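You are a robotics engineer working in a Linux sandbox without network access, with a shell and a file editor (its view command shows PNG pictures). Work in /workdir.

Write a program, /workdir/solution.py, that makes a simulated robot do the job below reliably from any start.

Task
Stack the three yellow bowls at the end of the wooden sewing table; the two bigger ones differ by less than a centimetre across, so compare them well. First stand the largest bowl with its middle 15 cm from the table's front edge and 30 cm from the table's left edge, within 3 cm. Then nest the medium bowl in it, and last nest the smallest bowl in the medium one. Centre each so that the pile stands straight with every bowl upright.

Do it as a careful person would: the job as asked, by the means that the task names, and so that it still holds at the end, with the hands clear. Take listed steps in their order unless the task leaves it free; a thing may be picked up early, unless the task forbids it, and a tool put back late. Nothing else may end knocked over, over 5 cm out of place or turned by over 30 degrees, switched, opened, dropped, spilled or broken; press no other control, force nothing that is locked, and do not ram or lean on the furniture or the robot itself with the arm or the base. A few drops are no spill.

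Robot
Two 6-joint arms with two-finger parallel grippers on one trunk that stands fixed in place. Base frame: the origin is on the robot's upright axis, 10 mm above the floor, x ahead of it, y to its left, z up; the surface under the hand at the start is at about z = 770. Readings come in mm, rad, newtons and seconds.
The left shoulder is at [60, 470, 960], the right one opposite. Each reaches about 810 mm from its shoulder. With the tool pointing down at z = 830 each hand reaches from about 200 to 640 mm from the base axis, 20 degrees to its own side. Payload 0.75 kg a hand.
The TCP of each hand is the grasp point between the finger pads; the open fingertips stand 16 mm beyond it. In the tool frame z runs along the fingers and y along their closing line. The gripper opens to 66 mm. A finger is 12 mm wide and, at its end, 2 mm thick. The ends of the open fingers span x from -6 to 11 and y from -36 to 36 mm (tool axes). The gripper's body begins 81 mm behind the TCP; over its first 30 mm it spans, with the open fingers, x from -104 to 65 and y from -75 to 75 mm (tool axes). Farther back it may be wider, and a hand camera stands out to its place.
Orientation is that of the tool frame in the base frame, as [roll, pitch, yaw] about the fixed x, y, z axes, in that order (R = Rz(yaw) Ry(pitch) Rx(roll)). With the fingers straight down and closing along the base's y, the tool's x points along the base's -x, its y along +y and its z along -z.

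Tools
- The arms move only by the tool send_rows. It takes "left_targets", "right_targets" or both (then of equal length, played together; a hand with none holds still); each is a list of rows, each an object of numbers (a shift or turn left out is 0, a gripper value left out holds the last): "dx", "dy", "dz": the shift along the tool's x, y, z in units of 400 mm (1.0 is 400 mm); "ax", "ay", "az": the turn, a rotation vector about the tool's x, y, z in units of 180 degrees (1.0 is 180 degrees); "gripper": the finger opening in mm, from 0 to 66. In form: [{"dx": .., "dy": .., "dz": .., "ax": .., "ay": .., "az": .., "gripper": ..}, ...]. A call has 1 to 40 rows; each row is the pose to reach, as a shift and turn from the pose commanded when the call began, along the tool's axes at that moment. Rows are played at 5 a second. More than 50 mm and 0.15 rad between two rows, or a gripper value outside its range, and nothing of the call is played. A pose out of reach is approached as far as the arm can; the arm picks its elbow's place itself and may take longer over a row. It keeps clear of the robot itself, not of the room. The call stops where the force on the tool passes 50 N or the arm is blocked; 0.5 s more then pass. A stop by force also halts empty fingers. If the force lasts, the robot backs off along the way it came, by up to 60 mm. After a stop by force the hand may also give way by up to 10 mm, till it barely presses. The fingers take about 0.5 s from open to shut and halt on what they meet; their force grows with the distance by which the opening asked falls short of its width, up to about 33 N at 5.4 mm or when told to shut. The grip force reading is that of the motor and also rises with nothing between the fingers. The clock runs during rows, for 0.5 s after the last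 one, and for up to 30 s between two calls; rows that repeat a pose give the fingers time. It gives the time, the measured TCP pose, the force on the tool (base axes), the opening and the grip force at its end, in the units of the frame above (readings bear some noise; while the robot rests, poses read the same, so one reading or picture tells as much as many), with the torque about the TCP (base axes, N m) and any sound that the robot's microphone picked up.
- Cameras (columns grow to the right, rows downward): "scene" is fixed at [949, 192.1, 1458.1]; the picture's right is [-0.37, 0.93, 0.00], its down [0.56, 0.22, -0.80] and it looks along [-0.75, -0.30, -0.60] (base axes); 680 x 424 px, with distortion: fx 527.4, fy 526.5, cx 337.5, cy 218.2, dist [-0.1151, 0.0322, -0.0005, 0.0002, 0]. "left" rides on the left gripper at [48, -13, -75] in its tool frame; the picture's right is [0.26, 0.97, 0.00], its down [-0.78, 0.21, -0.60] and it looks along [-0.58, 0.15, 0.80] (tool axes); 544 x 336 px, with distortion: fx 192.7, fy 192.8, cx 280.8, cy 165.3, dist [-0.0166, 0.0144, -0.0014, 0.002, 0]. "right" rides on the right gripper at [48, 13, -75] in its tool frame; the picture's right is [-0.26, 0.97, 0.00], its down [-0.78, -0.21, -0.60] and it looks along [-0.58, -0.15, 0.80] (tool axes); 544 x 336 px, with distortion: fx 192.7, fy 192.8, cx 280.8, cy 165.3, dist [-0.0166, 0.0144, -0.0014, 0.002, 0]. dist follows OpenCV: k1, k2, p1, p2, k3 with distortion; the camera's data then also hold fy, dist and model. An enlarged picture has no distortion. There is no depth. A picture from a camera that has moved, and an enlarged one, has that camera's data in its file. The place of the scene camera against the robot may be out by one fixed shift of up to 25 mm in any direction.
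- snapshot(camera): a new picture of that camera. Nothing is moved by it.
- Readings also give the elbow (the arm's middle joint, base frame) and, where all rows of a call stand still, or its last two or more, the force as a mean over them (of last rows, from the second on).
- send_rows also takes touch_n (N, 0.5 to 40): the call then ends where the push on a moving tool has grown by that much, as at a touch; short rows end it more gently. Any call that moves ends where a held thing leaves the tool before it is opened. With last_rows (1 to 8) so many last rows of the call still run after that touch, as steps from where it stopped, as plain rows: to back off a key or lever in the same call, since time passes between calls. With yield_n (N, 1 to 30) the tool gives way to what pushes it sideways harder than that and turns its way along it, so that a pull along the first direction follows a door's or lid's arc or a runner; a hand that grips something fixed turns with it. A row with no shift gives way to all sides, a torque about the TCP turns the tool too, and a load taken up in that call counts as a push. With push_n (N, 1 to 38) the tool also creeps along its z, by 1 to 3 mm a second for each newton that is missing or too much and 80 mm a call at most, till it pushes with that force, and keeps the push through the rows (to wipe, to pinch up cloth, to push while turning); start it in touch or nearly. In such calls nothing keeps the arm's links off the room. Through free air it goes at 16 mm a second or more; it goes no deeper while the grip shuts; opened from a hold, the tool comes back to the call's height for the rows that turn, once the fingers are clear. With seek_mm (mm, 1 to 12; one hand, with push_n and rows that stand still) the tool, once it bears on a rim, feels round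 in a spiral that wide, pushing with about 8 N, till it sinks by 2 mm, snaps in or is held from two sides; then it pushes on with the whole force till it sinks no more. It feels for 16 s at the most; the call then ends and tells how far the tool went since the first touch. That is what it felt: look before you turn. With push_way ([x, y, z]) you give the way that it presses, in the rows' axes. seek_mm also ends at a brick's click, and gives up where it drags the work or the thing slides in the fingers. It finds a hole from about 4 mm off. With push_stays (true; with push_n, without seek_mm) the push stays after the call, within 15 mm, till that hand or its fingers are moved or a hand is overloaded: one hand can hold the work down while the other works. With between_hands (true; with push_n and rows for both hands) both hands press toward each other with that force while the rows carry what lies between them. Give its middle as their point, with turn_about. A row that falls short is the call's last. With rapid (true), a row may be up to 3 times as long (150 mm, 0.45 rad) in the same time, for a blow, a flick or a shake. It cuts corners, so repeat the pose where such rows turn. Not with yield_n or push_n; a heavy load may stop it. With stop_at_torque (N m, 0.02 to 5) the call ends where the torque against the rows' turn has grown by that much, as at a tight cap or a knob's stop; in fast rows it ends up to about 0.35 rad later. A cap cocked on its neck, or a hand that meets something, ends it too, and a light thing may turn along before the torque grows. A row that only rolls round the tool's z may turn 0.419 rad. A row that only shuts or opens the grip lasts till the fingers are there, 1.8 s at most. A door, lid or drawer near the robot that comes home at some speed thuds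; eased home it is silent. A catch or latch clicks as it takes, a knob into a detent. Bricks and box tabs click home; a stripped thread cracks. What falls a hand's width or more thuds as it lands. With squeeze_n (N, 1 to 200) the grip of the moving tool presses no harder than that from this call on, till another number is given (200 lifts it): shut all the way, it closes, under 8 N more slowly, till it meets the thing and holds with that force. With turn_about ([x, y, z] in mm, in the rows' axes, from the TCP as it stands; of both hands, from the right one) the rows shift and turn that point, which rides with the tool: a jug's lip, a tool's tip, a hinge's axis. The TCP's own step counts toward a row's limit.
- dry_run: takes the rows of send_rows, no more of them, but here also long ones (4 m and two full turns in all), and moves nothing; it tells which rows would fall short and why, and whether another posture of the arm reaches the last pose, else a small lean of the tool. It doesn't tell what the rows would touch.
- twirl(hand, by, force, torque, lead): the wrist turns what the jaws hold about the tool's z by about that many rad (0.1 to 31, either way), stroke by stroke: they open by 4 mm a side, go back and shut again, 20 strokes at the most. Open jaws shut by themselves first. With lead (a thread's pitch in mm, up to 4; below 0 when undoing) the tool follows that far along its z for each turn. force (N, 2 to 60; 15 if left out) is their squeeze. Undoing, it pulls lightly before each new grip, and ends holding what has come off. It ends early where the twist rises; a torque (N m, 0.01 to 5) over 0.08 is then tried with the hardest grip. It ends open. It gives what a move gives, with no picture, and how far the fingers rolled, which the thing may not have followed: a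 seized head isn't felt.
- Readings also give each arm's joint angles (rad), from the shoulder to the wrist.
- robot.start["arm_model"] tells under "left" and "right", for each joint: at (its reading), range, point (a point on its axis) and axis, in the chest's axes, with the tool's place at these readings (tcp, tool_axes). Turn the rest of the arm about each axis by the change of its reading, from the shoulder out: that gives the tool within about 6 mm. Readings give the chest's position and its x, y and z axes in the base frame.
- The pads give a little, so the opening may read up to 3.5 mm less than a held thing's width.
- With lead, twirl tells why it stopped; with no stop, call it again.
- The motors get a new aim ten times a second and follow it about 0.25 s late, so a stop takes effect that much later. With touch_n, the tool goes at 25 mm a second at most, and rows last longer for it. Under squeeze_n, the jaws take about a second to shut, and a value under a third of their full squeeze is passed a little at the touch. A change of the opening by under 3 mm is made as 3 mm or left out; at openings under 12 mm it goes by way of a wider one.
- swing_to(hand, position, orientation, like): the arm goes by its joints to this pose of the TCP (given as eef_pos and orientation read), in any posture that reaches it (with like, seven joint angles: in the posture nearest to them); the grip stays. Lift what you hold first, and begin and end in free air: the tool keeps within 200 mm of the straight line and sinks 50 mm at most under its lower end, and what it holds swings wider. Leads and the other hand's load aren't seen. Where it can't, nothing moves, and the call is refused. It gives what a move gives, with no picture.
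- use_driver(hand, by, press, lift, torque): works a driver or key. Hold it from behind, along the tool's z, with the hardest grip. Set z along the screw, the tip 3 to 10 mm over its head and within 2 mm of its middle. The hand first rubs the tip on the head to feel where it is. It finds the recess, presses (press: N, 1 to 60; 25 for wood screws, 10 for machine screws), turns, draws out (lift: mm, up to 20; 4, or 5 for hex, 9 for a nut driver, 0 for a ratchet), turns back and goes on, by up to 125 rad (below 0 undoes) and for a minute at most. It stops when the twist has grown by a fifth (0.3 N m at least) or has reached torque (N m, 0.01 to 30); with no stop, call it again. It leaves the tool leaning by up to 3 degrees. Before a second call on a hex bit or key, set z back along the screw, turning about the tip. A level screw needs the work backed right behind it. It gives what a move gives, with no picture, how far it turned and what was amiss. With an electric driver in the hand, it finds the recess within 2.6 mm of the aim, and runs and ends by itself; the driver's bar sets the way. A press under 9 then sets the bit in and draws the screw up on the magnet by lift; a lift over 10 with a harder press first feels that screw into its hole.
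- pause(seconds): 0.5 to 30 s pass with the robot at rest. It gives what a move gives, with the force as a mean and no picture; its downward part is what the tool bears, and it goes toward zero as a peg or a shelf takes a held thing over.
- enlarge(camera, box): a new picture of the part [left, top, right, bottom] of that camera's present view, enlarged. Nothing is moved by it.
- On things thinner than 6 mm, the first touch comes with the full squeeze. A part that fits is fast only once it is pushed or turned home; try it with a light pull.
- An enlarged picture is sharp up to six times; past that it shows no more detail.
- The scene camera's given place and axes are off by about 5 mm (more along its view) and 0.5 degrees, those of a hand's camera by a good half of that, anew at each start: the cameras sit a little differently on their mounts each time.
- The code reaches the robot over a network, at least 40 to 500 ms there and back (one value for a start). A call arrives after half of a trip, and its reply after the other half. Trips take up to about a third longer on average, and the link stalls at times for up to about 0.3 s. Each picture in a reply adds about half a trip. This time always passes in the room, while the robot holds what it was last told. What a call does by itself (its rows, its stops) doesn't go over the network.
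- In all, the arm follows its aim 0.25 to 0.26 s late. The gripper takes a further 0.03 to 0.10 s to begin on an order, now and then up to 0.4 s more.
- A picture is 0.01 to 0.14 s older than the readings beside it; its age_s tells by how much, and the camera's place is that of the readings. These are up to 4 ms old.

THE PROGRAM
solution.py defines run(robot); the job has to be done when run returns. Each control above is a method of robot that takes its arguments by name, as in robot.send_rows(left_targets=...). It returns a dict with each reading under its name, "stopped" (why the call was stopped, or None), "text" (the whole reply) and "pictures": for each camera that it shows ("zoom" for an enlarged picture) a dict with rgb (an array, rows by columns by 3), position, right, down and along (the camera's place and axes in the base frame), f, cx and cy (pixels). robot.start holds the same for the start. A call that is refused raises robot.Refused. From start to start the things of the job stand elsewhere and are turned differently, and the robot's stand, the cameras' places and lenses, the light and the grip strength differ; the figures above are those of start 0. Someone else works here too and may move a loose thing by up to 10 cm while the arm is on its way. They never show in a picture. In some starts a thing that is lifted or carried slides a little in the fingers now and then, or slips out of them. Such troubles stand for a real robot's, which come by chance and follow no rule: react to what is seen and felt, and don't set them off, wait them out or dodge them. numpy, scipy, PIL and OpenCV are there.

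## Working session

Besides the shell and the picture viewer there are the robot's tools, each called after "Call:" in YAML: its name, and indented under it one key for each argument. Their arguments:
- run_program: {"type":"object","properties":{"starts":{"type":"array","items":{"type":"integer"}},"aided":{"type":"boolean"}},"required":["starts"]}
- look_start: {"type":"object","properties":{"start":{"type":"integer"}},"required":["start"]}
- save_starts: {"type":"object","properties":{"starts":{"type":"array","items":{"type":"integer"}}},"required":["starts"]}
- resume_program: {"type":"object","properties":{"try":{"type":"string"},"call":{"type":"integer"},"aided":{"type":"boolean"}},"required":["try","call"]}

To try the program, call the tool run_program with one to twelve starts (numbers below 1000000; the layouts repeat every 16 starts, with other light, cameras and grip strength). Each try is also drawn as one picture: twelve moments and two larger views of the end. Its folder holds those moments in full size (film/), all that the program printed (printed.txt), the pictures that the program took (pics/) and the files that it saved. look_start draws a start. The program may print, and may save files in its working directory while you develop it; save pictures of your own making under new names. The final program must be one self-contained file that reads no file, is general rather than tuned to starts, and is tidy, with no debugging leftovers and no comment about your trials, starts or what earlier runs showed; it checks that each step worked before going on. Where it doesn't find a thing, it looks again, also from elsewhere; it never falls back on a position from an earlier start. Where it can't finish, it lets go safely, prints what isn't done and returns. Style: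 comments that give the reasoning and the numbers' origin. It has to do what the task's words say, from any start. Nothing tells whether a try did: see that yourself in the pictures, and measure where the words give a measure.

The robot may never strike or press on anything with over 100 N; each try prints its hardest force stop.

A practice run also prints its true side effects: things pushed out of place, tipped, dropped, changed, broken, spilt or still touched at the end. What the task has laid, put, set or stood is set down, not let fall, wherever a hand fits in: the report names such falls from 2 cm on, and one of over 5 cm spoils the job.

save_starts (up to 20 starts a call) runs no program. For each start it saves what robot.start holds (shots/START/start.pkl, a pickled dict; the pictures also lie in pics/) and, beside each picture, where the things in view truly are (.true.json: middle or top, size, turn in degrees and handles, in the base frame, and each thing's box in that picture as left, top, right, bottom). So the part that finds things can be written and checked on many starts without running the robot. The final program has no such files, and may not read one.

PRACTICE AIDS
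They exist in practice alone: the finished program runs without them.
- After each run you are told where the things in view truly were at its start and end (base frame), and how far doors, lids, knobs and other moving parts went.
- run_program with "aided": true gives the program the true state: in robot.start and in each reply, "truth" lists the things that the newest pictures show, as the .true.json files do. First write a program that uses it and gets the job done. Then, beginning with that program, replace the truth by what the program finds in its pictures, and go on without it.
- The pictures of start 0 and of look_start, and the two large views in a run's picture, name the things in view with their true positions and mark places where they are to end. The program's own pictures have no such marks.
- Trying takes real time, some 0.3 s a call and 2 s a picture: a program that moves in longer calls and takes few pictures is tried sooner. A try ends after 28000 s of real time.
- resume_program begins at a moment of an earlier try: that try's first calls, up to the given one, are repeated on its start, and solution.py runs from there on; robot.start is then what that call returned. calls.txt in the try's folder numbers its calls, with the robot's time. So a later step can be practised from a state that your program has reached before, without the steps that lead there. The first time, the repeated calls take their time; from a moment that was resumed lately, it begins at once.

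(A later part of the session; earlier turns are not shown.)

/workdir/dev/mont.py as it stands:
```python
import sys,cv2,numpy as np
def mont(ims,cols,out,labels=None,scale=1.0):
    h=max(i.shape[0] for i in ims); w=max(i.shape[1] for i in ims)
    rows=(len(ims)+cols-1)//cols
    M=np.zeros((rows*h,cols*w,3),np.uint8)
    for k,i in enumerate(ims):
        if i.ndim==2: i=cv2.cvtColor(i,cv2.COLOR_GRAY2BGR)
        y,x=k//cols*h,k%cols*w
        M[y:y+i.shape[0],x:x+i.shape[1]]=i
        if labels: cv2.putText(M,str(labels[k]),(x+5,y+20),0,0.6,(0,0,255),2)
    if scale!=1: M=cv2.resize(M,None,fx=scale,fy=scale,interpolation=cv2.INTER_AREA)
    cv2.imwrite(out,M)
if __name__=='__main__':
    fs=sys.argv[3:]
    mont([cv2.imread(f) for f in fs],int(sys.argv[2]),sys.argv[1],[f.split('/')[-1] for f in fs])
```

```bash
cd /workdir && cat dev/job.py
```

```text
FROM_FRONT, FROM_LEFT = 150.0, 300.0
LEAN = np.radians(14)
TIP = 16.0
GRIP_DEPTH = (26.0, 20.0, 20.0)
WIDE, AJAR = 66.0, 13.0
APPROACH = 44.0
NAMES = ("large", "medium", "small")
DECK_FRONT, DECK_TOP = 180.0, 890.0
FLOOR = 8.0
LIFT = 30.0


class Setback(Exception):
    pass


def flat(v):
    return np.asarray(v, float) * [1, 1, 0]


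def apart(a, b):
    return np.linalg.norm(flat(a - b), axis=-1)


def turn_onto(a, b):
    return rotation(unit(np.cross(a, b)) * np.radians(angle_between(a, b)))


def distance_to_segment(points, a, b):
    share = np.clip((points - a) @ (b - a) / ((b - a) @ (b - a) + 1e-9), 0, 1)
    return np.linalg.norm(points - a - np.multiply.outer(share, b - a), axis=-1)


class Arm:
    SLACK = np.radians([0.95, 0.4])

    def __init__(self, robot, name):
        self.robot, self.name = robot, name
        self.side = 1 if name == "left" else -1
        model = robot.start["arm_model"][name]
        chain = np.array([model["point"][k] for k in (1, 3, 5)] + [model["tcp"]]) + robot.start["chest position"]
        self.shoulder = chain[0]
        self.upper, self.fore, self.hand = np.linalg.norm(np.diff(chain, axis=0), axis=1)
        self.skew = np.eye(3)
        self.slack = np.zeros(2)
        self.holding = False
        self.read(robot.start)

    def read(self, reply):
        roll, pitch, yaw = reply[self.name + "_orientation"]
        self.read_axes = rotation([0, 0, yaw]) @ rotation([0, pitch, 0]) @ rotation([roll, 0, 0])
        self.position = np.array(reply[self.name + "_eef_pos"], float)
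        self.opening = reply[self.name + "_grip_width"]

    @property
    def axes(self):
        return self.read_axes @ self.skew

    def chain(self, position, axes):
        wrist = position - self.hand * axes[:, 2]
        line = wrist - self.shoulder
        span = min(np.linalg.norm(line), self.upper + self.fore - 0.1)
        rise = np.arccos((self.upper ** 2 + span ** 2 - self.fore ** 2) / (2 * self.upper * span))
        elbow = self.shoulder + self.upper * rotation(rise * unit(np.cross(line, UP))) @ unit(line)
        return np.array([self.shoulder, elbow, wrist, position])

    def pitches(self, position, axes):
        shoulder, elbow, wrist, _ = self.chain(position, axes)
        ahead = unit(flat(wrist - shoulder))
        upper, fore = (np.arctan2(link[2], link @ ahead) for link in (elbow - shoulder, wrist - elbow))
        return np.array([upper, fore - upper])

    def aim(self, position, axes):
        shoulder, elbow, wrist, _ = self.chain(position, axes)
        hinge = unit(np.cross(wrist - shoulder, UP))
        for pivot, angle in zip((shoulder, elbow), self.slack * self.SLACK):
            turn = rotation(angle * hinge)
            position, axes = pivot + turn @ (position - pivot), turn @ axes
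        return position, axes

    def move(self, position, axes=None, opening=None, step=30.0, dwell=1):
        shift = position - self.position
        turn = np.zeros(3) if axes is None else rotation_vector(self.axes.T @ axes)
        count = min(int(max(np.linalg.norm(shift), 250 * np.linalg.norm(turn)) / step) + 1, 40 - dwell)
        origin, frame = self.aim(self.position, self.read_axes)
        before = self.pitches(self.position, self.read_axes)
        rows = []
        for share in np.arange(1, count + 1) / count:
            pose = self.position + share * shift, self.read_axes @ rotation(share * turn)
            after = self.pitches(*pose)
            self.slack = np.clip(self.slack + np.clip((after - before) / np.radians(0.1), -2, 2), -1, 1)
            before = after
            rows.append(self.row(origin, frame, *self.aim(*pose)))
        if opening is not None:
            rows = [dict(row, gripper=opening) for row in rows]
        reply = self.robot.send_rows(**{self.name + "_targets": rows + rows[-1:] * dwell})
        self.read(reply)
        if opening is not None:
            self.holding = opening == 0
        if reply["stopped"]:
            self.slack = np.zeros(2)
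        if self.holding and self.opening < 1.2:
            self.holding = False
            raise Setback("the bowl is not in the fingers")
        if reply["stopped"] or np.linalg.norm(position - self.position) > 30:
            raise Setback(f"the {self.name} arm fell short ({reply['stopped']})")

    @staticmethod
    def row(origin, frame, position, axes):
        values = np.r_[frame.T @ (position - origin) / 400, rotation_vector(frame.T @ axes) / np.pi]
        return dict(zip(("dx", "dy", "dz", "ax", "ay", "az"), values.tolist()))

    def settle(self, position, axes, step=10.0, within=1.5):
        for _ in range(3):
            if np.linalg.norm(position - self.position) < within and np.linalg.norm(rotation_vector(self.axes.T @ axes)) < 0.02:
                return
            self.move(position, axes, step=step)

    def reaches(self, position, axes):
        row = self.row(self.position, self.axes, position, axes)
        return "fall short" not in self.robot.dry_run(**{self.name + "_targets": [row]})["text"]

    def facing(self, outward, lean=LEAN, up=UP):
        z = -np.cos(lean) * up - np.sin(lean) * outward
        y = self.side * (np.sin(lean) * up - np.cos(lean) * outward)
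        return np.column_stack([np.cross(y, z), y, z])

    def pinch_pose(self, bowl, outward, depth):
        outward = unit(outward - (outward @ bowl.axis) * bowl.axis)
        axes = self.facing(outward, LEAN, bowl.axis)
        return bowl.centre + bowl.radius * (1 - WALL / 2) * outward + (depth - TIP) * axes[:, 2], axes

    def look(self):
        view = View(self.robot.snapshot(camera=self.name)["pictures"][self.name])
        view.hide_fingers(self.position, self.read_axes, self.opening)
        turn = self.axes @ self.read_axes.T
        view.position, view.axes = self.position + turn @ (view.position - self.position), view.axes @ turn.T
        view.wood = getattr(self, "wood", None)
        return view

    def sight(self, guess, within):
        view = self.look()
        bowl = fit_bowl(view, guess, hand_freedoms(view, guess))
        if bowl.match < 0.5 or np.linalg.norm(bowl.centre - guess.centre) > within:
            raise Setback("the bowl is not where it was seen last")
        return bowl

    def level_by(self, bowl):
        turn = turn_onto(bowl.axis, UP)
        self.skew = self.read_axes.T @ turn @ self.axes
        return Bowl(self.position + turn @ (bowl.centre - self.position), bowl.radius)

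    def held(self):
        return Bowl(self.position + self.axes @ self.load.centre, self.load.radius, self.axes @ self.load.axis)

    def inspect_load(self, radius):
        view = self.look()
        x, y, z = self.axes.T
        outward = -self.side * np.cos(LEAN) * y - np.sin(LEAN) * z
        axis = self.side * np.sin(LEAN) * y - np.cos(LEAN) * z
        fits = []
        for depth in (22, 9):
            guess = Bowl(self.position + (TIP - depth) * z - radius * (1 - WALL / 2) * outward, radius, axis)
            freedoms = shifts(1.5 * x, 1.5 * y, 6 * z) + turns(guess, self.position + 5 * z, 2, [x, y, 3 * axis])
            fits.append(fit_bowl(view, guess, freedoms))
        bowl = max(fits, key=lambda fit: fit.score - 0.004 * fit.chi ** 2)
        self.load = Bowl(self.axes.T @ (bowl.centre - self.position), radius, self.axes.T @ bowl.axis)
        self.depth = (self.position - self.pinch_pose(bowl, outward, 0)[0]) @ z
        view.hide(bowl.surface(), 6)
        return view

    def carrying_pose(self, centre):
        axes = self.facing(unit(flat(self.shoulder - centre)))
        axes = turn_onto(axes @ self.load.axis, UP) @ axes
        return centre - axes @ self.load.centre, axes

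    def release(self, inward=0.0):
        axes = self.axes
        self.move(self.position + inward * self.side * axes[:, 1], opening=AJAR, dwell=4)
        self.move(self.position + 50 * unit(UP - axes[:, 2]), step=8)


class Job:
    def __init__(self, robot):
        self.robot = robot
        self.arms = [Arm(robot, "left"), Arm(robot, "right")]
        self.table = 780.0
        self.scene_shift = np.zeros(3)
        self.eye = np.array(robot.start["pictures"]["scene"]["position"], float)
        self.watched = [np.array([x, y, self.table + 50]) for x in (320, 480) for y in (-220, 0, 200)]
        self.goal = None
        self.nested = 0

    def nearest_arm(self, point):
        return min(self.arms, key=lambda arm: apart(arm.shoulder, point))

    def park(self, arm, choice=0):
        axes = arm.facing(np.array([-1.0, 0, 0]), 0)
        places = [np.array([x, arm.side * y, self.table + 260]) for x, y in ((320, 440), (150, 230), (250, 640))]

        def clearance(place):
            chain = arm.chain(place, axes)
            links = np.vstack([np.linspace(a, b, 8) for a, b in zip(chain, chain[1:])])
            return min(170, min(distance_to_segment(links, self.eye, spot).min() for spot in self.watched))

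        place = sorted(places, key=clearance, reverse=True)[choice]
        if arm.position[2] < self.table + 160:
            arm.move(flat(arm.position) + (self.table + 180) * UP, step=15)
        if np.linalg.norm(place - arm.position) > 30 or angle_between(arm.axes[:, 1], axes[:, 1]) > 20:
            arm.skew = np.eye(3)
            arm.move(place, axes, WIDE)

    def scene_view(self, picture):
        view = View(picture)
        view.position += self.scene_shift
        return view

    def close_up(self, scene, bowl):
        pixels = scene.project(bowl.surface())
        half = min(0.85 * np.ptp(pixels, axis=0).max() / scene.size[1], 0.5) * scene.size
        middle = np.clip((pixels.max(0) + pixels.min(0)) / 2, half, scene.size - half)
        box = np.r_[middle - half, middle + half].astype(int).tolist()
        view = self.scene_view(self.robot.enlarge(camera="scene", box=box)["pictures"]["zoom"])
        view.wood = scene.wood
        return fit_bowl(view, bowl, standing(bowl, 0.04))

    def from_scene(self, choice):
        for arm in self.arms:
            self.park(arm, choice)
        scene = self.scene_view(self.robot.snapshot(camera="scene")["pictures"]["scene"])
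        scene.wood = wood_level(scene, self.table)
        return [self.close_up(scene, bowl) for bowl in find_bowls(scene, self.table)]

    def overview(self, arm, spot, roll=0.0):
        arm.move(flat(spot) + (self.table + 340) * UP, arm.facing(np.array([0.0, -arm.side, 0]), np.radians(-roll)), WIDE)
        view = arm.look()
        view.wood = arm.wood = wood_level(view, self.table)
        self.park(arm)
        return view

    def sightings(self):
        for choice in range(3):
            yield self.from_scene(choice)
        for x in (300, 430):
            for arm in self.arms:
                yield find_bowls(self.overview(arm, [x, 190 * arm.side, 0]), self.table)

    def search(self, count):
        bowls = []
        for sighting in self.sightings():
            for bowl in sorted(sighting, key=lambda b: -b.score):
                if all(apart(bowl.centre, other.centre) > other.radius + 20 for other in bowls):
                    bowls.append(bowl)
            if len(bowls) >= count:
                return bowls
        raise Setback(f"only {len(bowls)} of {count} bowls can be found standing on the table")

    def survey(self):
        bowls = sorted(self.search(3)[:3], key=lambda bowl: -bowl.centre[1])
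        left, right = self.arms
        views = [self.overview(right, (bowls[1].centre + bowls[2].centre) / 2 - [60, 0, 0])]
        matches = [match_bowls(views[0], bowls)]
        for back, inside in ((95, 70), (140, 110), (60, 20)):
            view = self.overview(left, [min(bowl.centre[0] for bowl in bowls) - back, bowls[0].centre[1] - inside, 0], 12)
            pairs = match_bowls(view, bowls)
            if len(pairs) > 1:
                break
        eye = self.eye + self.scene_shift
        scale, shift = reconcile(eye, views + [view], matches + [pairs])
        bowls = [Bowl(eye + shift + scale * (bowl.centre - eye), scale * bowl.radius) for bowl in bowls]
        self.scene_shift += shift
        self.table = bowls[0].centre[2] - HEIGHT * bowls[0].radius
        self.radii = np.sort([bowl.radius for bowl in bowls])[::-1]
        corner, edges, lengths = find_corner(view, self.table, bowls)
        if min(lengths) < 50:
            raise Setback("the table's corner can't be made out")
        self.goal = corner + FROM_FRONT * edges[0] - FROM_LEFT * edges[1]
        self.watched = [bowl.centre - 30 * UP for bowl in bowls] + [self.goal + 50 * UP]

    def choose_side(self, arm, bowl, others, depth):
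        toward = unit(flat(arm.shoulder - bowl.centre))

        def cost(outward):
            position, axes = arm.pinch_pose(bowl, outward, depth)
            finger = position + np.outer([25, 70], outward)
            room = [apart(finger, other.centre).min() - other.radius - 15 for other in others]
            body = position + np.array([(-104, 0, -81), (-35, 75, -81), (35, 75, -81), (-35, -75, -81), (35, -75, -81)]) @ axes.T
            room.append(np.maximum(body[:, 0] - DECK_FRONT, body[:, 2] - DECK_TOP).min())
            return angle_between(outward, toward) + 10 * max(0, 25 - min(room))

        sides = [np.array([np.cos(a), np.sin(a), 0]) for a in np.radians(np.arange(90, 271, 10))]
        for outward in sorted(sides, key=cost):
            if arm.reaches(*arm.pinch_pose(bowl, outward, depth)):
                return outward
        raise Setback("the bowl is out of reach")

    def pick(self, arm, target, others, depth):
        outward = self.choose_side(arm, target, others, depth)
        bowl = target
        for back, step, within in ((120, 30, 35), (40, 15, 15), (0, 10, 10)):
            position, axes = arm.pinch_pose(bowl, outward, depth)
            arm.move(position - back * axes[:, 2], axes, APPROACH, step)
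            seen = arm.sight(bowl, within)
            bowl = arm.level_by(seen) if back else Bowl((seen.centre + bowl.centre) / 2, bowl.radius)
        arm.settle(*arm.pinch_pose(bowl, outward, depth), within=3)
        arm.offset = bowl.centre - target.centre
        arm.origin = bowl.centre
        arm.move(arm.position, opening=0, dwell=4)
        arm.move(arm.position + LIFT * UP, step=10)
        arm.inspect_load(bowl.radius)
        if arm.depth < 12:
            raise Setback("the bowl has slid toward the fingertips")

    def put_back(self, arm):
        if apart(arm.held().centre, arm.origin) > 30:
            arm.move(flat(arm.position) + (arm.origin[2] + 120) * UP, step=15)
            arm.move(*arm.carrying_pose(arm.origin + 120 * UP), step=20)
        arm.move(arm.position + (arm.origin - arm.held().centre) * UP, step=8)
        arm.release()

    def stand(self, bowl, spot, others):
        arm = self.nearest_arm(bowl.centre)
        self.pick(arm, bowl, others, GRIP_DEPTH[0])
        centre = spot + arm.offset + HEIGHT * bowl.radius * UP
        height = LIFT
        for other in others:
            if distance_to_segment(flat(other.centre), flat(bowl.centre), flat(spot)) < bowl.radius + other.radius + 10:
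                height = max(height, HEIGHT * other.radius + 15)
        if height > LIFT:
            arm.move(arm.position + (height - LIFT) * UP, step=15)
        arm.move(*arm.carrying_pose(centre + height * UP), step=20)
        arm.inspect_load(bowl.radius)
        arm.settle(*arm.carrying_pose(centre + 10 * UP), within=3)
        arm.move(*arm.carrying_pose(centre - 1 * UP), step=5)
        arm.inspect_load(bowl.radius)
        arm.release()
        arm.look()

    def nest(self, bowl, pile, others):
        arm = self.nearest_arm(bowl.centre)
        self.pick(arm, bowl, others, GRIP_DEPTH[1])
        pile = Bowl(pile.centre + arm.offset, pile.radius)
        rim = HEIGHT * bowl.radius
        above = pile.centre + (rim + 20 + 5 * self.nested) * UP
        arm.move(arm.position + (above - arm.held().centre) * UP, step=15)
        arm.move(*arm.carrying_pose(above), step=20)
        seat = rim - HEIGHT * pile.radius + (self.nested + 1) * FLOOR
        for height, spread in ((70, 4), (35, 2), ((9, 4)[self.nested], 0)):
            view = arm.inspect_load(bowl.radius)
            if spread:
                seen = fit_bowl(view, pile, shifts(*np.diag([spread, spread, 2])))
                if seen.match < 0.6 or apart(seen.centre, pile.centre) > 20:
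                    raise Setback("the pile is not where it was seen last")
                pile = seen
                arm.settle(*arm.carrying_pose(pile.centre + (seat + height) * UP), within=spread)
            else:
                arm.move(*arm.carrying_pose(pile.centre + (seat + height) * UP), step=5)
        arm.inspect_load(bowl.radius)
        arm.release(4)
        self.nested += 1
        position, axes = arm.pinch_pose(pile, unit(flat(arm.shoulder - pile.centre)), 0)
        arm.move(position - 100 * axes[:, 2], axes, WIDE)
        arm.sight(pile, 40)

    def step(self):
        if self.goal is None:
            self.survey()
        found = {}
        for bowl in self.search(3 - self.nested):
            rank = int(np.argmin(np.abs(self.radii - bowl.radius)))
            found.setdefault(rank, Bowl(bowl.centre, self.radii[rank]))
        if sorted(found) != [0, 1, 2][:1] + [1, 2][self.nested:]:
            raise Setback("the bowls on the table are not the expected ones")

        def besides(bowl):
            return [other for other in found.values() if other is not bowl]

        if not self.nested and apart(found[0].centre, self.goal) > 10:
            self.stand(found[0], self.goal, besides(found[0]))
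        elif self.nested < 2:
            bowl = found[self.nested + 1]
            self.nest(bowl, found[0], besides(bowl))
        else:
            return True


def run(robot):
    job = Job(robot)
    for _ in range(14):
        try:
            for arm in job.arms:
                if arm.holding:
                    job.put_back(arm)
            if job.step():
                return
        except Setback as setback:
            print("setback:", setback)
```

```bash
cd /workdir && cat dev/wrap.py dev/summ.py dev/mk.sh dev/rp.py dev/sh2.py
```

```text
# ---------------- development wrapper ----------------
import pickle, sys, traceback
np.set_printoptions(precision=1, suppress=True, linewidth=200)
LOG = []; FITS = []; STATE = {'T': {}, 'n': 0, 'r': None, 'cam': None}
class Spy:
    def __init__(s, robot):
        s._r = robot; s.start = robot.start; s.Refused = robot.Refused; s._rec('start', {}, robot.start)
    def _rec(s, name, kw, r):
        d = dict(r); d['pictures'] = {c: {k: v for k, v in p.items() if k != 'rgb'} for c, p in (r.get('pictures') or {}).items()}
        LOG.append((name, kw, d)); STATE['n'] = len(LOG) - 1
        if 'left_eef_pos' in r: STATE['r'] = r
        if d['pictures']:
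            STATE['cam'] = list(d['pictures'])[0]
            if r.get('truth'):
                for t in r['truth']:
                    if t['name'].endswith('bowl'):
                        o = STATE['T'].get(t['name'])
                        if o is None or o['centre'] != t['centre'] or o['tilt'] != t['tilt']:
                            print(f"      TRUE {t['name'][0]} {np.array(t['centre']).astype(int)} tilt {t['tilt']} foot {t['centre'][2]-t['size'][2]/2:.0f} R {(t['size'][0]+t['size'][1])/4}")
                        STATE['T'][t['name']] = t
        if name == 'send_rows':
            h = 'left' if 'left_targets' in kw else 'right'
            f = sys._getframe(2); tgt = f.f_locals.get('position')
            who = '<'.join(x.name for x in traceback.extract_stack()[-4:-6:-1])
            print(f"{STATE['n']:3d} t{r['t']:.0f} {h[0]} {who} n{len(kw[h+'_targets'])} at {np.array(r[h+'_eef_pos']).round().astype(int)} err {np.array(r[h+'_eef_pos'])-tgt if tgt is not None else ''} w{r[h+'_grip_width']} F{np.array(r[h+'_contact_force']).round().astype(int)}", r['stopped'] or '', 'REACH' if 'out of reach' in r['text'] else '', [l for l in r['text'].split('\n') if 'sound' in l.lower() or 'thud' in l] or '')
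    def __getattr__(s, name):
        f = getattr(s._r, name)
        def call(**kw):
            r = f(**kw); s._rec(name, kw, r); return r
        return call
_fit = fit_bowl
def fit_bowl(view, guess, freedoms, *a, **kw):
    b = _fit(view, guess, freedoms, *a, **kw)
    f = sys._getframe(1)
    while f.f_code.co_name.startswith('<'): f = f.f_back
    who = f.f_code.co_name
    FITS.append(dict(n=STATE['n'], who=who, view=view, guess=guess, fit=b, pos=view.position.copy(), axes=view.axes.copy(), freedoms=freedoms, T=dict(STATE['T'])))
    s = ''
    if STATE['T']:
        mid = b.centre - b.axis * (HEIGHT * b.radius / 2 - 0.75)
        t = min(STATE['T'].values(), key=lambda t: np.linalg.norm(mid - t['centre']) + 15 * abs((t['size'][0] + t['size'][1]) / 4 - b.radius))
        s = f"{t['name'][0]} err {mid - t['centre']}"
    if who != 'find_bowls':
        print(f"   {STATE['n']:3d} fit {who} {b.centre} R{b.radius:.1f} tilt {np.degrees(b.axis[:2])} d {b.centre-guess.centre} m{b.match:.2f} s{b.seen:.2f}", s)
    return b
_run = run
def run(robot):
    real = getattr(robot, 'replay', None) is not True
    keep = sys.stdout
    if real: sys.stdout = open('log.txt', 'w')
    try: _run(Spy(robot))
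    except Exception: print(traceback.format_exc())
    if real:
        sys.stdout.close(); sys.stdout = keep
        pickle.dump(LOG, open('log.pkl', 'wb'))
        print(''.join(l for l in open('log.txt') if l[0].isalpha())[-600:])
_survey = Job.survey
def _s(self, *a, **k):
    r = _survey(self, *a, **k); print('SURVEY goal', self.goal, 'radii', np.array(self.radii), 'shift', self.scene_shift); return r
Job.survey = _s
_il = Arm.inspect_load
def inspect_load(self, *a, **k):
    r = _il(self, *a, **k); print(f'      depth {self.depth:.0f}'); return r
Arm.inspect_load = inspect_load
import pickle,re,glob,sys,numpy as np
np.set_printoptions(precision=0,suppress=True,linewidth=200)
G=pickle.load(open('/workdir/dev/goals.pkl','rb'))
num=lambda s:np.array([float(x) for x in re.findall(r'-?\d+\.?\d*',s)])
I=lambda v:'('+','.join(str(int(round(x))) for x in v)+')'
for n in sys.argv[1:]:
  for d in sorted(glob.glob(f'/workdir/runs/{int(n):03d}_start*'),key=lambda d:int(d.split('start')[-1])):
    s=int(d.split('start')[-1]); g=G[s%16][0]; L=open(d+'/log.txt').read().split('\n')
    o=[f'{s}:']; T={}; est=None; falls=[]; piles=[]; ge=None; sb=[]; rel=None
    for l in L:
        w=l.split()
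        if not w: continue
        if w[0]=='SURVEY': est=num(l)[:3]; o.append(f'L/M {num(l)[3]/num(l)[4]:.3f}')
        elif w[0]=='TRUE':
            v=num(l)
            if rel and w[1] in rel and abs(rel[w[1]][2]-v[2])>2: falls.append(f'{w[1]}{rel[w[1]][2]-v[2]:.0f}/{rel[w[1]][3]:.0f}°')
            T[w[1]]=v
        elif len(w)>3 and w[3].startswith('release') and not rel: rel=dict(T)
        elif len(w)>3 and w[3].startswith('park') and rel: rel=None; piles.append(I(T['l'][:2]-g[:2]))
        elif 'fit' in w and w[2] in('stack','take_stock','close_up') and ' l err' in l and piles and ge is None: ge=est-g-num(l.split('err')[1]); o.append('goal'+I(ge[:2]))
        elif l[0].isalpha(): sb.append(re.sub(r'.*\): ','',l.replace('etback: the ',':'))[:34])
    o+=['pile']+piles+['fall']+falls
    if T: o+=['end',f"{np.linalg.norm(T['l'][:2]-g[:2]):.0f}"]+[I([np.linalg.norm(T[k][:2]-T['l'][:2]),T[k][3]]) for k in 'ms']
    print(*o,sb or '')
cd /workdir/dev && cat vis.py job.py wrap.py > ../solution.py && python3 -m py_compile ../solution.py && rm -rf ../__pycache__
import pickle, cv2, numpy as np, glob, sys, io, contextlib, types
from mont import mont
from common import dots
class Replay:
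    replay=True
    class Refused(Exception): pass
    def __init__(s,d):
        s.d=d; s.L=pickle.load(open(d+'/log.pkl','rb')); s.i=0
        nums=sorted({f.split('/')[-1].split('_')[0] for f in glob.glob(d+'/pics/*.png')},key=int); s.num=dict(zip([i for i,l in enumerate(s.L) if l[2]['pictures']],nums)); s.start=s.get(0)
    def get(s,i):
        r=dict(s.L[i][2]); r['pictures']={c:dict(p,rgb=cv2.imread(f'{s.d}/pics/{s.num[i]}_{c}.png')[...,::-1].copy()) for c,p in r['pictures'].items()}; return r
    def __getattr__(s,name):
        def call(**kw):
            s.i+=1
            if s.i>=len(s.L) or s.L[s.i][0]!=name: raise KeyboardInterrupt(f'diverged at {s.i} {name}')
            return s.get(s.i)
        return call
def rundir(n): a,b=str(n).split(':'); return f'/workdir/runs/{int(a):03d}_start{b}'
def load(src):
    m=types.ModuleType('sol'); exec(compile(open(src).read(),src,'exec'),m.__dict__); return m
def replay(n,src=None,quiet=True):
    d=rundir(n); m=load(src or d+'/solution.py'); m.R=Replay(d)
    with contextlib.redirect_stdout(io.StringIO() if quiet else sys.stdout):
        try: m.run(m.R)
        except KeyboardInterrupt as e: print(e)
    return m
def draw(im,v,b):
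    P,f,s=b.debug
    for uv,ff,ss in zip(v.project(P),f,s): dots(im,[uv],(0,160,0) if ff and ss else (0,0,255) if ss else (255,0,0),2)
def show(m,ns,cols=3,out='a.png'):
    ims=[]
    for n in ns:
        im=cv2.imread(glob.glob(f'{m.R.d}/pics/{m.R.num[n]}_*.png')[0])
        im0=im.copy()
        for f in m.FITS:
            if f['view'].rgb.shape==im.shape and (f['view'].rgb[...,::-1]==im0).all():
                v=f['view']; v.position,v.axes=f['pos'],f['axes']; draw(im,v,f['fit'])
        ims.append(cv2.resize(im,(544,336),interpolation=cv2.INTER_AREA))
    mont(ims,cols,out,ns)
if __name__=='__main__':
    show(replay(sys.argv[1]),[int(x) for x in sys.argv[2:]])
from rp import *
ims=[]
for a in sys.argv[1:]:
    r,ns=a.split('='); m=replay(r)
    for n in ns.split(','):
        show(m,[int(n)],1,'b.png'); ims.append(cv2.imread('b.png'))
mont(ims,3,'a.png')
```

```bash
cd /workdir/dev && python3 summ.py 11; ls ../runs/011_start6; head -60 ../runs/011_start6/log.txt | cut -c1-170
```

```text
6: L/M 1.052 pile fall end 204 (408,0) (137,0) ['s:bowl is not in the fingers', 's:bowl is not where it was seen la', 's:bowl is not where it was seen la', 's:bowl is not where it was seen la', 's:bowl is not where it was seen la', 's:bowl is not where it was seen la', 's:bowl is not where it was seen la', 's:bowl is not where it was seen la', 's:bowl is not where it was seen la', 's:bowl is not where it was seen la', 's:bowl is not where it was seen la', 's:bowl is not where it was seen la', 's:bowl is not where it was seen la', 's:bowl is not where it was seen la']
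7: L/M 1.041 goal(1,0) pile (1,1) (3,-3) (4,-1) fall m12/1° s7/1° end 4 (0,0) (2,0) 
8: L/M 1.053 goal(1,1) pile (-3,3) (-4,1) (-5,2) fall m9/1° s11/2° end 5 (1,0) (3,0) 
9: L/M 1.043 goal(0,-4) pile (-10,0) (1,-5) (6,-9) (6,-9) (6,-9) fall l7/3° m14/2° s8/4° end 11 (0,0) (4,0) ['s:bowl is not where it was seen la', 's:bowl has slid toward the fingert']
10: L/M 1.049 goal(1,1) pile (2,3) (-27,42) (-26,41) fall m11/1° s11/1° end 49 (0,0) (2,0) 
11: L/M 1.051 goal(-3,10) pile (-1,11) (-4,13) (-3,13) fall m15/2° s12/0° end 13 (0,1) (4,1) 
12: L/M 1.056 goal(-5,12) pile (-7,27) (-10,36) (-5,11) (-7,7) (-1,11) fall m15/4° s13/2° end 11 (0,1) (2,1) ['s:bowl has slid toward the fingert', 's:bowl is not in the fingers']
13: L/M 1.058 goal(-16,6) pile (-17,10) (-18,2) (-19,3) fall l3/5° m12/2° s11/1° end 20 (1,1) (1,1) 
14: L/M 1.056 goal(6,3) pile (5,3) (-38,53) (-40,55) fall m11/2° s11/1° end 68 (1,1) (4,1) ['s:bowl is not where it was seen la', 's:bowl is not where it was seen la']
15: L/M 1.050 goal(-1,4) pile (1,15) (4,4) (3,2) (3,2) (3,2) (10,0) fall m12/2° s11/4° end 10 (0,0) (4,0) ['s:bowl is not where it was seen la', 's:pile is not where it was seen la', 's:pile is not where it was seen la']
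calls.txt
film
film.png
log.pkl
log.txt
pics
printed.txt
solution.py
      TRUE l [ 473 -211  829] tilt 0 foot 784 R 74.0
      TRUE m [442 195 827] tilt 0 foot 784 R 70.0
      TRUE s [ 322 -179  818] tilt 0 foot 785 R 56.25
  1 t4 l park<from_scene n15 at [ 318  441 1039] err [-2.5  0.6 -1.2] w66.0 F[13 -2  4]   
  2 t7 r park<from_scene n15 at [ 318 -440 1039] err [-2.1  0.1 -0.9] w66.0 F[12  2  6]   
     4 fit close_up [441.5 199.6 866.1] R73.0 tilt [0. 0.] d [-1.8  0.3  0.5] m1.00 s1.00 m err [-0.5  4.6 -3.2]
     5 fit close_up [ 321.3 -183.8  848.7] R58.3 tilt [0. 0.] d [-1.2  0.8  0.8] m0.99 s1.00 s err [-0.7 -4.8 -2.9]
     6 fit close_up [ 475.4 -216.2  870.7] R76.9 tilt [0. 0.] d [-1.3  0.   0.1] m0.98 s1.00 l err [ 2.4 -5.2 -2.9]
  7 t12 r overview<survey n15 at [ 340 -199 1114] err [ 2.1  1.1 -5.6] w66.0 F[-10 -12 -11]   
  9 t16 r park<overview n15 at [ 316 -440 1043] err [-3.5  0.5  2.8] w66.0 F[12  2  6]   
     9 fit match_bowls [465.4 197.1 873.5] R73.0 tilt [-0.5 -0.6] d [24.  -2.5  7.4] m0.91 s0.35 m err [23.8  2.5  4.2]
     9 fit match_bowls [ 310.9 -168.7  843.3] R58.3 tilt [ 1.3 -1.8] d [-10.4  15.1  -5.5] m1.00 s0.71 s err [-11.8  11.3  -8.3]
     9 fit match_bowls [ 459.4 -214.9  857.9] R76.9 tilt [ 2.4 -1.1] d [-16.    1.2 -12.8] m0.96 s1.00 l err [-15.5  -3.1 -15.6]
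 10 t20 l overview<survey n15 at [ 227  130 1114] err [ 0.9  0.2 -5.5] w66.0 F[-4 11 -6]   
 12 t23 l park<overview n15 at [ 316  438 1038] err [-3.6 -2.3 -1.9] w66.0 F[0 0 5]   
    12 fit match_bowls [435.8 190.9 862.2] R73.0 tilt [2.2 1.5] d [-5.7 -8.7 -4. ] m1.00 s0.76 m err [-7.9 -5.2 -7.1]
    12 fit match_bowls [ 311.2 -191.4  848.2] R58.3 tilt [1.6 0.3] d [-10.1  -7.7  -0.5] m0.99 s1.00 s err [-11.7 -12.6  -3.4]
    12 fit match_bowls [ 463.8 -222.5  869. ] R76.9 tilt [1.4 0.9] d [-11.6  -6.3  -1.7] m1.00 s0.20 l err [-10.3 -12.2  -4.6]
SURVEY goal [409.8  -7.9 776.6] radii [76.6 72.8 58.1] shift [-1.2  2.2 -5.9]
    14 fit close_up [ 320.8 -179.9  845.2] R58.1 tilt [0. 0.] d [-1.2  0.7  0.8] m0.98 s1.00 s err [-1.2 -0.9 -6.4]
    15 fit close_up [440.6 202.4 862.5] R72.8 tilt [0. 0.] d [-1.7  0.3  0.5] m1.00 s1.00 m err [-1.4  7.4 -6.7]
    16 fit close_up [ 474.6 -212.2  867.1] R76.7 tilt [0. 0.] d [-1.2  0.1  0.2] m0.98 s1.00 l err [ 1.6 -1.2 -6.4]
 18 t27 r pick<stand n8 at [ 389 -266  970] err [ 2.1 -3.1 -3.5] w43.9 F[-9 -7 -1]   
    19 fit sight [ 473.9 -211.4  862.4] R76.6 tilt [ 1.4 -0.6] d [-0.7  0.8 -4.7] m0.98 s0.84 l err [ -0.2   0.1 -11.1]
 20 t29 r pick<stand n7 at [ 406 -251  893] err [ 0.3  2.2 -0.2] w43.9 F[1 2 7]   
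    21 fit sight [ 477.4 -217.7  866.3] R76.6 tilt [-0.3 -0.6] d [ 1.  -5.2  2.5] m0.88 s0.70 l err [ 4.6 -6.2 -7.1]
 22 t31 r pick<stand n5 at [ 414 -253  856] err [-0.6  0.8 -0.3] w43.9 F[2 2 6]   
    23 fit sight [ 480.1 -220.9  868.7] R76.6 tilt [ 0.1 -0.3] d [ 2.8 -3.   3.1] m0.96 s0.55 l err [ 7.1 -9.7 -4.8]
 24 t32 r settle<pick n2 at [ 416 -255  857] err [ 0.5  1.  -0.2] w43.9 F[-3 -1 -7]   
 25 t34 r pick<stand n5 at [ 417 -255  857] err [ 0.3 -0.6 -0.2] w4.2 F[-2  0 -2]   
 26 t36 r pick<stand n5 at [ 415 -257  883] err [-1.8 -1.3 -3.7] w4.2 F[  0   1 -13]   
      TRUE l [ 472 -216  856] tilt 1 foot 811 R 74.0
    27 fit inspect_load [ 479.1 -225.2  896. ] R76.6 tilt [-0.8 -1.2] d [ 0.6 -5.5  7.8] m1.00 s0.35 l err [ 7.7 -8.3 -4.4]
    27 fit inspect_load [ 481.2 -219.7  881.4] R76.6 tilt [0.1 0.2] d [ 0.2 -1.6  5.8] m0.66 s0.45 l err [  9.1  -3.8 -19.1]
      depth 28
 28 t39 r stand<step n5 at [ 417 -256  942] err [2.  0.3 4.7] w0.0 F[-1 -1  0] stopped in row 5 (right hand): the held thing left the tool; the commanded pose is now the 
setback: the bowl is not in the fingers
 29 t41 r park<from_scene n9 at [ 320 -439 1037] err [-0.1  1.1  0.3] w65.8 F[ 1  2 -8]   
      TRUE l [ 455 -213  841] tilt 54 foot 796 R 74.0
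    31 fit close_up [ 320.7 -179.9  845.1] R58.1 tilt [0. 0.] d [-1.3  0.7  0.8] m0.96 s1.00 s err [-1.3 -0.9 -6.4]
    32 fit close_up [440.7 202.4 862.5] R72.8 tilt [0. 0.] d [-1.9  0.3  0.4] m1.00 s1.00 m err [-1.3  7.4 -6.7]
 33 t45 l park<from_scene n10 at [ 151  230 1036] err [ 1.4  0.1 -0.2] w66.0 F[-2  9 -6]   
 34 t47 r park<from_scene n10 at [ 152 -232 1032] err [ 1.9 -1.5 -4.6] w65.8 F[-3 -9 -5]   
    36 fit close_up [440.7 202.5 862.5] R72.8 tilt [0. 0.] d [-1.7  0.3  0.5] m1.00 s1.00 m err [-1.3  7.5 -6.7]
    37 fit close_up [ 320.6 -180.2  845. ] R58.0 tilt [0. 0.] d [-1.3  0.4  0.7] m0.94 s1.00 s err [-1.4 -1.2 -6.4]
    38 fit close_up [ 472.2 -193.3  867.3] R76.8 tilt [0. 0.] d [-0.9 -1.8  0.2] m0.65 s1.00 l err [ 17.2  19.7 -18.3]
 40 t51 r pick<stand n10 at [ 392 -257  973] err [-2.1  1.2 -0.8] w43.8 F[-12  -5  -2]   
    41 fit sight [ 459.3 -197.7  864.4] R76.6 tilt [1.8 1.4] d [-12.9  -4.3  -2.8] m0.48 s0.86 l err [  2.9  14.2 -21. ]
setback: the bowl is not where it was seen last
 42 t54 l park<from_scene n10 at [ 320  439 1034] err [-0.4 -1.  -2.4] w66.0 F[-10   0  -5]   
 43 t56 r park<from_scene n8 at [ 318 -438 1036] err [-1.7  1.5 -0.5] w65.8 F[ 2  1 -8]   
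    45 fit close_up [ 320.8 -179.9  845.2] R58.1 tilt [0. 0.] d [-1.2  0.8  0.7] m0.97 s1.00 s err [-1.2 -0.9 -6.4]
    46 fit close_up [440.6 202.4 862.5] R72.8 tilt [0. 0.] d [-1.7  0.3  0.5] m1.00 s1.00 m err [-1.4  7.4 -6.7]
    47 fit close_up [ 472.1 -193.1  867.5] R77.0 tilt [0. 0.] d [-0.8 -0.3 -1.1] m0.64 s1.00 l err [ 17.1  19.9 -18.2]
 49 t60 r pick<stand n8 at [ 394 -263  969] err [ 0.1 -4.6 -4.9] w43.8 F[-10  -7  -2]   
    50 fit sight [ 460.3 -197.6  861.5] R76.6 tilt [2.  1.2] d [-11.8  -4.5  -6. ] m0.45 s0.83 l err [  3.8  14.5 -23.9]
setback: the bowl is not where it was seen last
 51 t62 r park<from_scene n8 at [ 322 -438 1039] err [1.7 1.5 2.1] w65.8 F[ 4  1 -6]   
    53 fit close_up [440.7 202.5 862.5] R72.8 tilt [0. 0.] d [-1.8  0.4  0.5] m1.00 s1.00 m err [-1.3  7.5 -6.7]
    54 fit close_up [ 320.6 -180.   845.1] R58.1 tilt [0. 0.] d [-1.3  0.7  0.8] m0.97 s1.00 s err [-1.4 -1.  -6.4]
```

View /workdir/runs/011_start6/film.png

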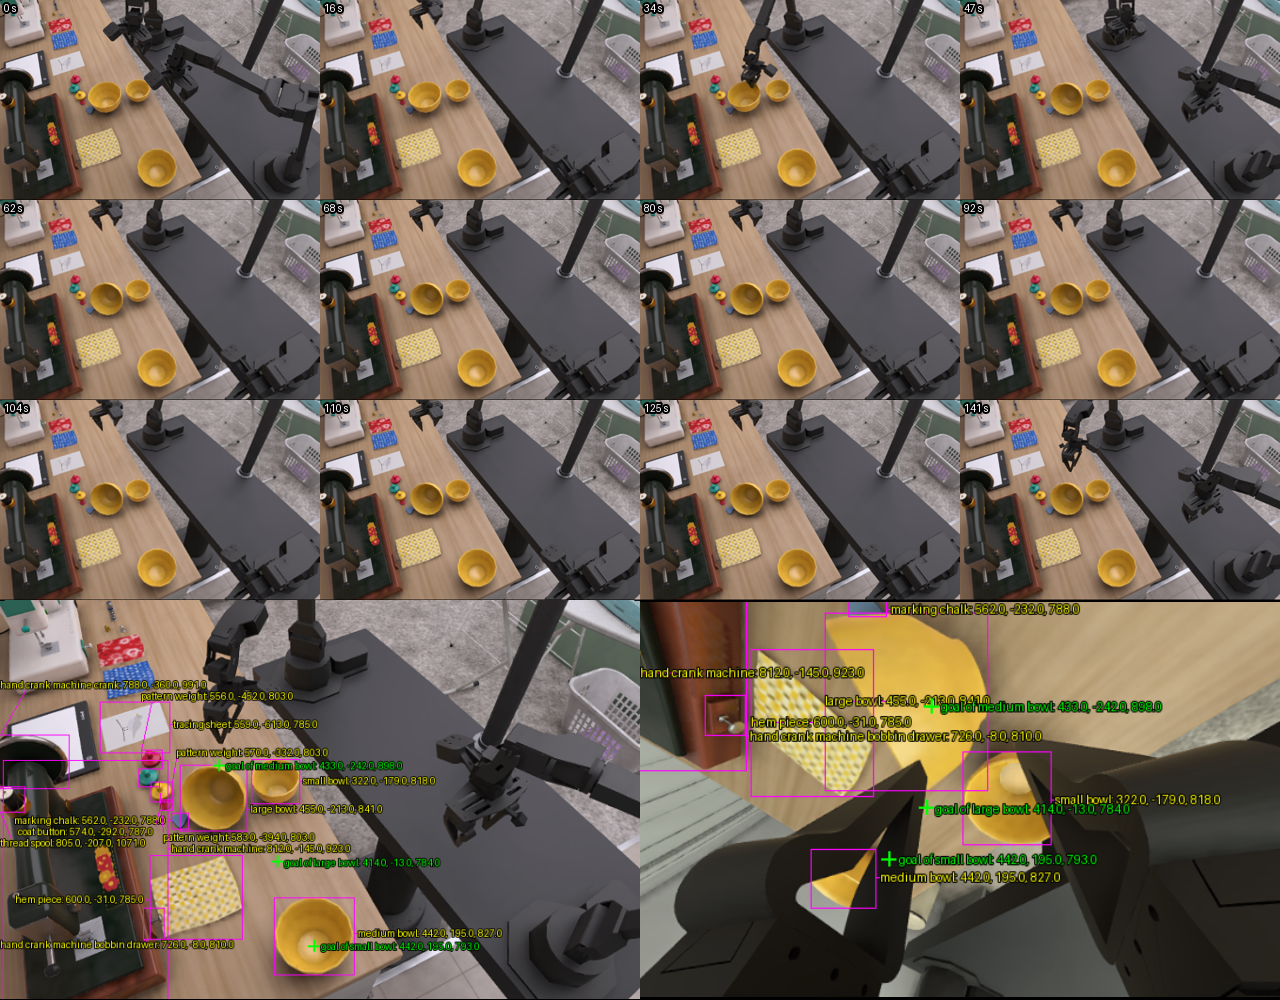

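```bash
cd /workdir/runs; for s in 10 14; do echo == $s; grep -v "fit \(close_up\|match\|inspect\)" 011_start$s/log.txt | grep -v depth | sed 's/ err \[[^]]*\]//; s/ F\[.*//' | cut -c1-110 | awk '/pick<nest/{f=1} f' | head -64; done
```

```text
== 10
 49 t79 l pick<nest n9 at [339 243 966] w44.0
    50 fit sight [414.  186.3 857.9] R71.3 tilt [ 1.4 -0.2] d [ 1.   8.9 -1.8] m0.97 s0.86 m
 51 t82 l pick<nest n6 at [357 234 897] w44.0
    52 fit sight [412.4 184.5 859.9] R71.3 tilt [ 0.2 -0.2] d [-4.2 -1.3 -0.1] m0.91 s0.80 m
 53 t84 l pick<nest n6 at [361 229 857] w44.0
    54 fit sight [409.9 183.6 860.7] R71.3 tilt [-0.2 -0.8] d [-2.6 -0.8  0.4] m0.92 s0.76 m
 55 t86 l pick<nest n5 at [360 229 857] w4.8
 56 t88 l pick<nest n5 at [359 230 881] w4.8
      TRUE m [411 191 847] tilt 1 foot 804 R 69.5
 58 t91 l nest<step n7 at [358 229 964] w4.8
 59 t94 l nest<step n11 at [394  38 962] w4.8
      TRUE m [436 -11 928] tilt 1 foot 886 R 69.5
    60 fit nest [433.8 -15.7 864.3] R74.8 tilt [0. 0.] d [ 1.7  2.  -0.4] m1.00 s0.32 l
 61 t96 l settle<nest n4 at [391  38 935] w4.8
      TRUE m [432 -10 900] tilt 2 foot 858 R 69.5
    62 fit nest [433.1 -16.7 864.1] R74.8 tilt [0. 0.] d [-0.7 -1.  -0.2] m1.00 s0.29 l
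 63 t98 l settle<nest n5 at [389  37 904] w4.8
      TRUE m [430  -9 866] tilt 4 foot 824 R 69.5
 65 t100 l nest<step n8 at [391  35 880] w4.8
      TRUE l [432 -12 825] tilt 0 foot 780 R 73.25
      TRUE m [432 -13 845] tilt 1 foot 802 R 69.5
 67 t103 l release<nest n5 at [394  32 881] w13.6
 68 t105 l release<nest n8 at [390  37 917] w13.2
 69 t107 l nest<step n4 at [372  63 987] w66.0
      TRUE l [402  28 825] tilt 0 foot 780 R 73.25
      TRUE m [402  28 834] tilt 0 foot 792 R 69.5
    70 fit sight [408.4  11.1 860.4] R74.8 tilt [ 2.7 -4. ] d [-24.7  27.8  -3.7] m0.85 s0.93 l
 71 t110 l park<from_scene n14 at [ 318  440 1038] w66.0
 76 t115 r pick<nest n9 at [ 285 -251  950] w44.0
    77 fit sight [ 353.1 -179.2  841.2] R56.6 tilt [ 0.3 -0.7] d [ 3.5 16.3 -1.1] m1.00 s0.84 s
 78 t117 r pick<nest n7 at [ 305 -222  876] w44.0
    79 fit sight [ 347.8 -176.9  843.2] R56.6 tilt [0.6 0.8] d [-5.9  3.6  2.4] m0.99 s0.80 s
 80 t119 r pick<nest n5 at [ 306 -212  840] w44.0
    81 fit sight [ 346.2 -175.9  846.1] R56.6 tilt [-0.6 -0.1] d [-2.   0.5  1.9] m0.94 s0.77 s
 82 t122 r pick<nest n5 at [ 306 -211  840] w5.1
 83 t123 r pick<nest n5 at [ 305 -212  867] w4.8
      TRUE s [ 347 -182  840] tilt 1 foot 807 R 55.75
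 85 t126 r nest<step n7 at [ 304 -212  954] w4.8
 86 t129 r nest<step n12 at [371 -11 949] w4.8
      TRUE s [401  29 922] tilt 2 foot 889 R 55.75
    87 fit nest [405.2  34.8 868.2] R74.8 tilt [0. 0.] d [3.7 1.5 0.2] m1.00 s0.29 l
 88 t131 r settle<nest n4 at [374  -9 928] w4.8
      TRUE s [404  32 900] tilt 2 foot 867 R 55.75
    89 fit nest [404.4  35.1 867.9] R74.8 tilt [0. 0.] d [-0.8  0.3 -0.4] m1.00 s0.25 l
 90 t133 r settle<nest n5 at [373  -9 890] w4.8
      TRUE s [404  31 862] tilt 1 foot 829 R 55.75
 92 t136 r nest<step n8 at [375  -6 868] w4.8
      TRUE s [407  33 841] tilt 1 foot 808 R 55.75
 94 t138 r release<nest n5 at [376  -3 868] w13.4
 95 t140 r release<nest n8 at [372  -7 911] w12.8
 96 t142 r nest<step n4 at [348 -47 984] w65.6
      TRUE l [403  27 825] tilt 0 foot 780 R 73.25
      TRUE m [403  27 834] tilt 0 foot 792 R 69.5
      TRUE s [401  27 830] tilt 0 foot 797 R 55.75
    97 fit sight [415.9  39.5 862.4] R74.8 tilt [ 0.7 -0.2] d [11.5  4.4 -5.4] m0.93 s0.90 l
 98 t146 r park<from_scene n15 at [ 319 -442 1038] w65.6
== 14
 54 t79 l pick<nest n8 at [308 268 978] w43.9
    55 fit sight [384.2 207.1 869.7] R71.1 tilt [-1.6 -2. ] d [2.8 6.7 2.7] m1.00 s0.85 m
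 56 t82 l pick<nest n7 at [324 252 904] w43.9
    57 fit sight [372.6 194.7 871.1] R71.1 tilt [-0.5 -1.1] d [-8.6 -8.6  1.3] m0.94 s0.80 m
 58 t84 l pick<nest n5 at [319 240 868] w43.9
    59 fit sight [368.7 189.7 873.8] R71.1 tilt [-0.8 -0.7] d [-3.6 -4.4  2.1] m0.94 s0.77 m
 60 t86 l settle<pick n2 at [318 234 869] w43.9
 61 t88 l pick<nest n5 at [319 233 870] w3.4
 62 t89 l pick<nest n5 at [317 234 896] w3.4
      TRUE m [372 206 854] tilt 1 foot 811 R 69.75
 64 t92 l nest<step n7 at [317 234 979] w3.4
 65 t95 l nest<step n11 at [355  53 977] w3.4
      TRUE m [396   9 937] tilt 3 foot 894 R 69.75
    66 fit nest [400.3   0.1 876.9] R75.1 tilt [0. 0.] d [ 6.   3.6 -0.4] m1.00 s0.26 l
 67 t97 l settle<nest n5 at [358  54 946] w3.4
      TRUE m [400  11 905] tilt 2 foot 862 R 69.75
    68 fit nest [398.4  -1.8 876.8] R75.1 tilt [0. 0.] d [-1.9 -1.9 -0.1] m1.00 s0.25 l
 69 t99 l settle<nest n4 at [356  54 916] w3.4
 70 t101 l settle<nest n2 at [356  52 918] w3.4
      TRUE m [399  12 876] tilt 3 foot 833 R 69.75
 72 t104 l nest<step n8 at [355  48 890] w3.4
      TRUE m [401   9 849] tilt 2 foot 806 R 69.75
 74 t106 l release<nest n5 at [358  44 894] w13.8
 75 t108 l release<nest n8 at [354  50 940] w13.5
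 76 t110 l nest<step n3 at [337  78 990] w65.8
      TRUE l [356  59 831] tilt 0 foot 786 R 73.75
      TRUE m [356  59 838] tilt 0 foot 795 R 69.75
    77 fit sight [408.7 -12.2 889.2] R75.1 tilt [-1.9  2.9] d [ 10.3 -10.5  12.4] m0.16 s0.88 l
setback: the bowl is not where it was seen last
 78 t114 l park<from_scene n14 at [ 321  441 1044] w65.8
 83 t118 r pick<nest n9 at [ 273 -234  960] w43.7
    84 fit sight [ 318.9 -155.7  849.8] R57.2 tilt [ 2.  -0.6] d [-8.9 10.3 -0.8] m0.99 s0.83 s
 85 t121 r pick<nest n7 at [ 280 -205  886] w43.7
    86 fit sight [ 320.3 -158.3  852.2] R57.2 tilt [0.3 0.2] d [-2.4 -1.5  1.6] m0.99 s0.81 s
 87 t123 r pick<nest n5 at [ 284 -200  848] w43.7
    88 fit sight [ 319.9 -158.4  853. ] R57.2 tilt [-0.7 -0.4] d [-0.6 -0.2  0.4] m0.98 s0.77 s
 89 t126 r pick<nest n5 at [ 284 -200  847] w4.4
 90 t128 r pick<nest n5 at [ 285 -200  876] w4.4
      TRUE s [ 322 -164  849] tilt 1 foot 816 R 56.25
 92 t130 r nest<step n7 at [ 285 -200  962] w4.4
 93 t134 r nest<step n13 at [328  16 954] w4.4
      TRUE s [359  57 926] tilt 1 foot 893 R 56.25
    94 fit nest [355.   64.9 873.9] R75.1 tilt [0. 0.] d [1.6 2.6 0.4] m1.00 s0.29 l
 95 t136 r settle<nest n4 at [324  18 936] w4.4
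      TRUE s [354  60 906] tilt 2 foot 873 R 56.25
    96 fit nest [354.7  64.7 873.9] R75.1 tilt [0. 0.] d [-0.3 -0.2  0. ] m1.00 s0.22 l
 97 t138 r settle<nest n5 at [326  20 899] w4.4
      TRUE s [356  61 870] tilt 2 foot 837 R 56.25
 99 t141 r nest<step n8 at [327  22 873] w4.4
      TRUE l [356  58 832] tilt 1 foot 788 R 73.75
      TRUE m [355  58 839] tilt 2 foot 796 R 69.75
      TRUE s [358  63 845] tilt 1 foot 812 R 56.25
101 t143 r release<nest n5 at [330  24 874] w13.5
102 t146 r release<nest n8 at [326  21 920] w13.3
103 t147 r nest<step n4 at [304 -23 989] w66.0
      TRUE l [354  61 831] tilt 0 foot 786 R 73.75
      TRUE m [353  61 838] tilt 1 foot 795 R 69.75
      TRUE s [350  60 834] tilt 1 foot 801 R 56.25
   104 fit sight [355.1  66.6 875. ] R75.1 tilt [-0.6 -0.6] d [0.5 1.9 1.1] m1.00 s0.90 l
105 t152 r park<from_scene n16 at [ 319 -442 1044] w66.0
```

```bash
cd /workdir/runs; sed -n 60,72p 011_start10/calls.txt | cut -c1-200; grep -E "^ *(65|66|67|68|69) " 011_start10/log.txt | cut -c1-170; grep -E "^ *(72|73|74|75|76) " 011_start14/log.txt | cut -c1-170;  ls 011_start10/film
```

```text
60 93.9 s snapshot
61 95.6 s send_rows
62 95.8 s snapshot
63 97.8 s send_rows
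64 98.0 s snapshot
65 100.5 s send_rows
66 100.8 s snapshot
67 102.7 s send_rows
68 105.0 s send_rows
69 106.6 s send_rows
70 106.8 s snapshot
71 110.5 s send_rows
72 110.7 s snapshot
 65 t100 l nest<step n8 at [391  35 880] err [-0.7 -1.4  6.7] w4.8 F[ 4 -7 15]   
    66 fit inspect_load [433.4 -17.2 883.6] R71.3 tilt [ 0.4 -1.1] d [ 1.2  2.2 -1.3] m0.88 s0.49 m err [ 1.1 -3.3 -2.7]
    66 fit inspect_load [434.6 -18.2 880.1] R71.3 tilt [-0.8 -0.6] d [0.4 3.5 7.9] m0.79 s0.51 m err [ 3.1 -4.7 -6.1]
 67 t103 l release<nest n5 at [394  32 881] err [1.  0.2 0.1] w13.6 F[-10  13   4]   
 68 t105 l release<nest n8 at [390  37 917] err [ -0.1   0.3 -13.4] w13.2 F[ -1   2 -14]   
 69 t107 l nest<step n4 at [372  63 987] err [ 0.2 -0.7 10. ] w66.0 F[ 13 -18   1]   
 72 t104 l nest<step n8 at [355  48 890] err [-1.1 -1.9  2.4] w3.4 F[ 0 -1  4]   
    73 fit inspect_load [395.9  -4.5 892.6] R71.1 tilt [-0.1 -0.8] d [ 2.   3.  -2.2] m0.88 s0.48 m err [ -5.1 -13.    2.4]
    73 fit inspect_load [396.8  -5.6 890.3] R71.1 tilt [-1.5 -0.4] d [1.  4.2 8.2] m0.85 s0.49 m err [ -3.1 -14.3   0.1]
 74 t106 l release<nest n5 at [358  44 894] err [ 1.2 -0.5  3.3] w13.8 F[-10  17  -1]   
 75 t108 l release<nest n8 at [354  50 940] err [-0.2  1.1 -3.1] w13.5 F[ 1 -1 -9]   
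 76 t110 l nest<step n3 at [337  78 990] err [-2.3 -2.3  0.6] w65.8 F[  7 -13  -2]   
00_0s.png
01_8s.png
02_29s.png
03_41s.png
04_54s.png
05_75s.png
06_82s.png
07_101s.png
08_111s.png
09_123s.png
10_146s.png
11_147s.png
```

```bash
cd /workdir/dev; python3 sh2.py 11:10=64,66,70 11:14=71,73,77
```

```text
(no output)
```

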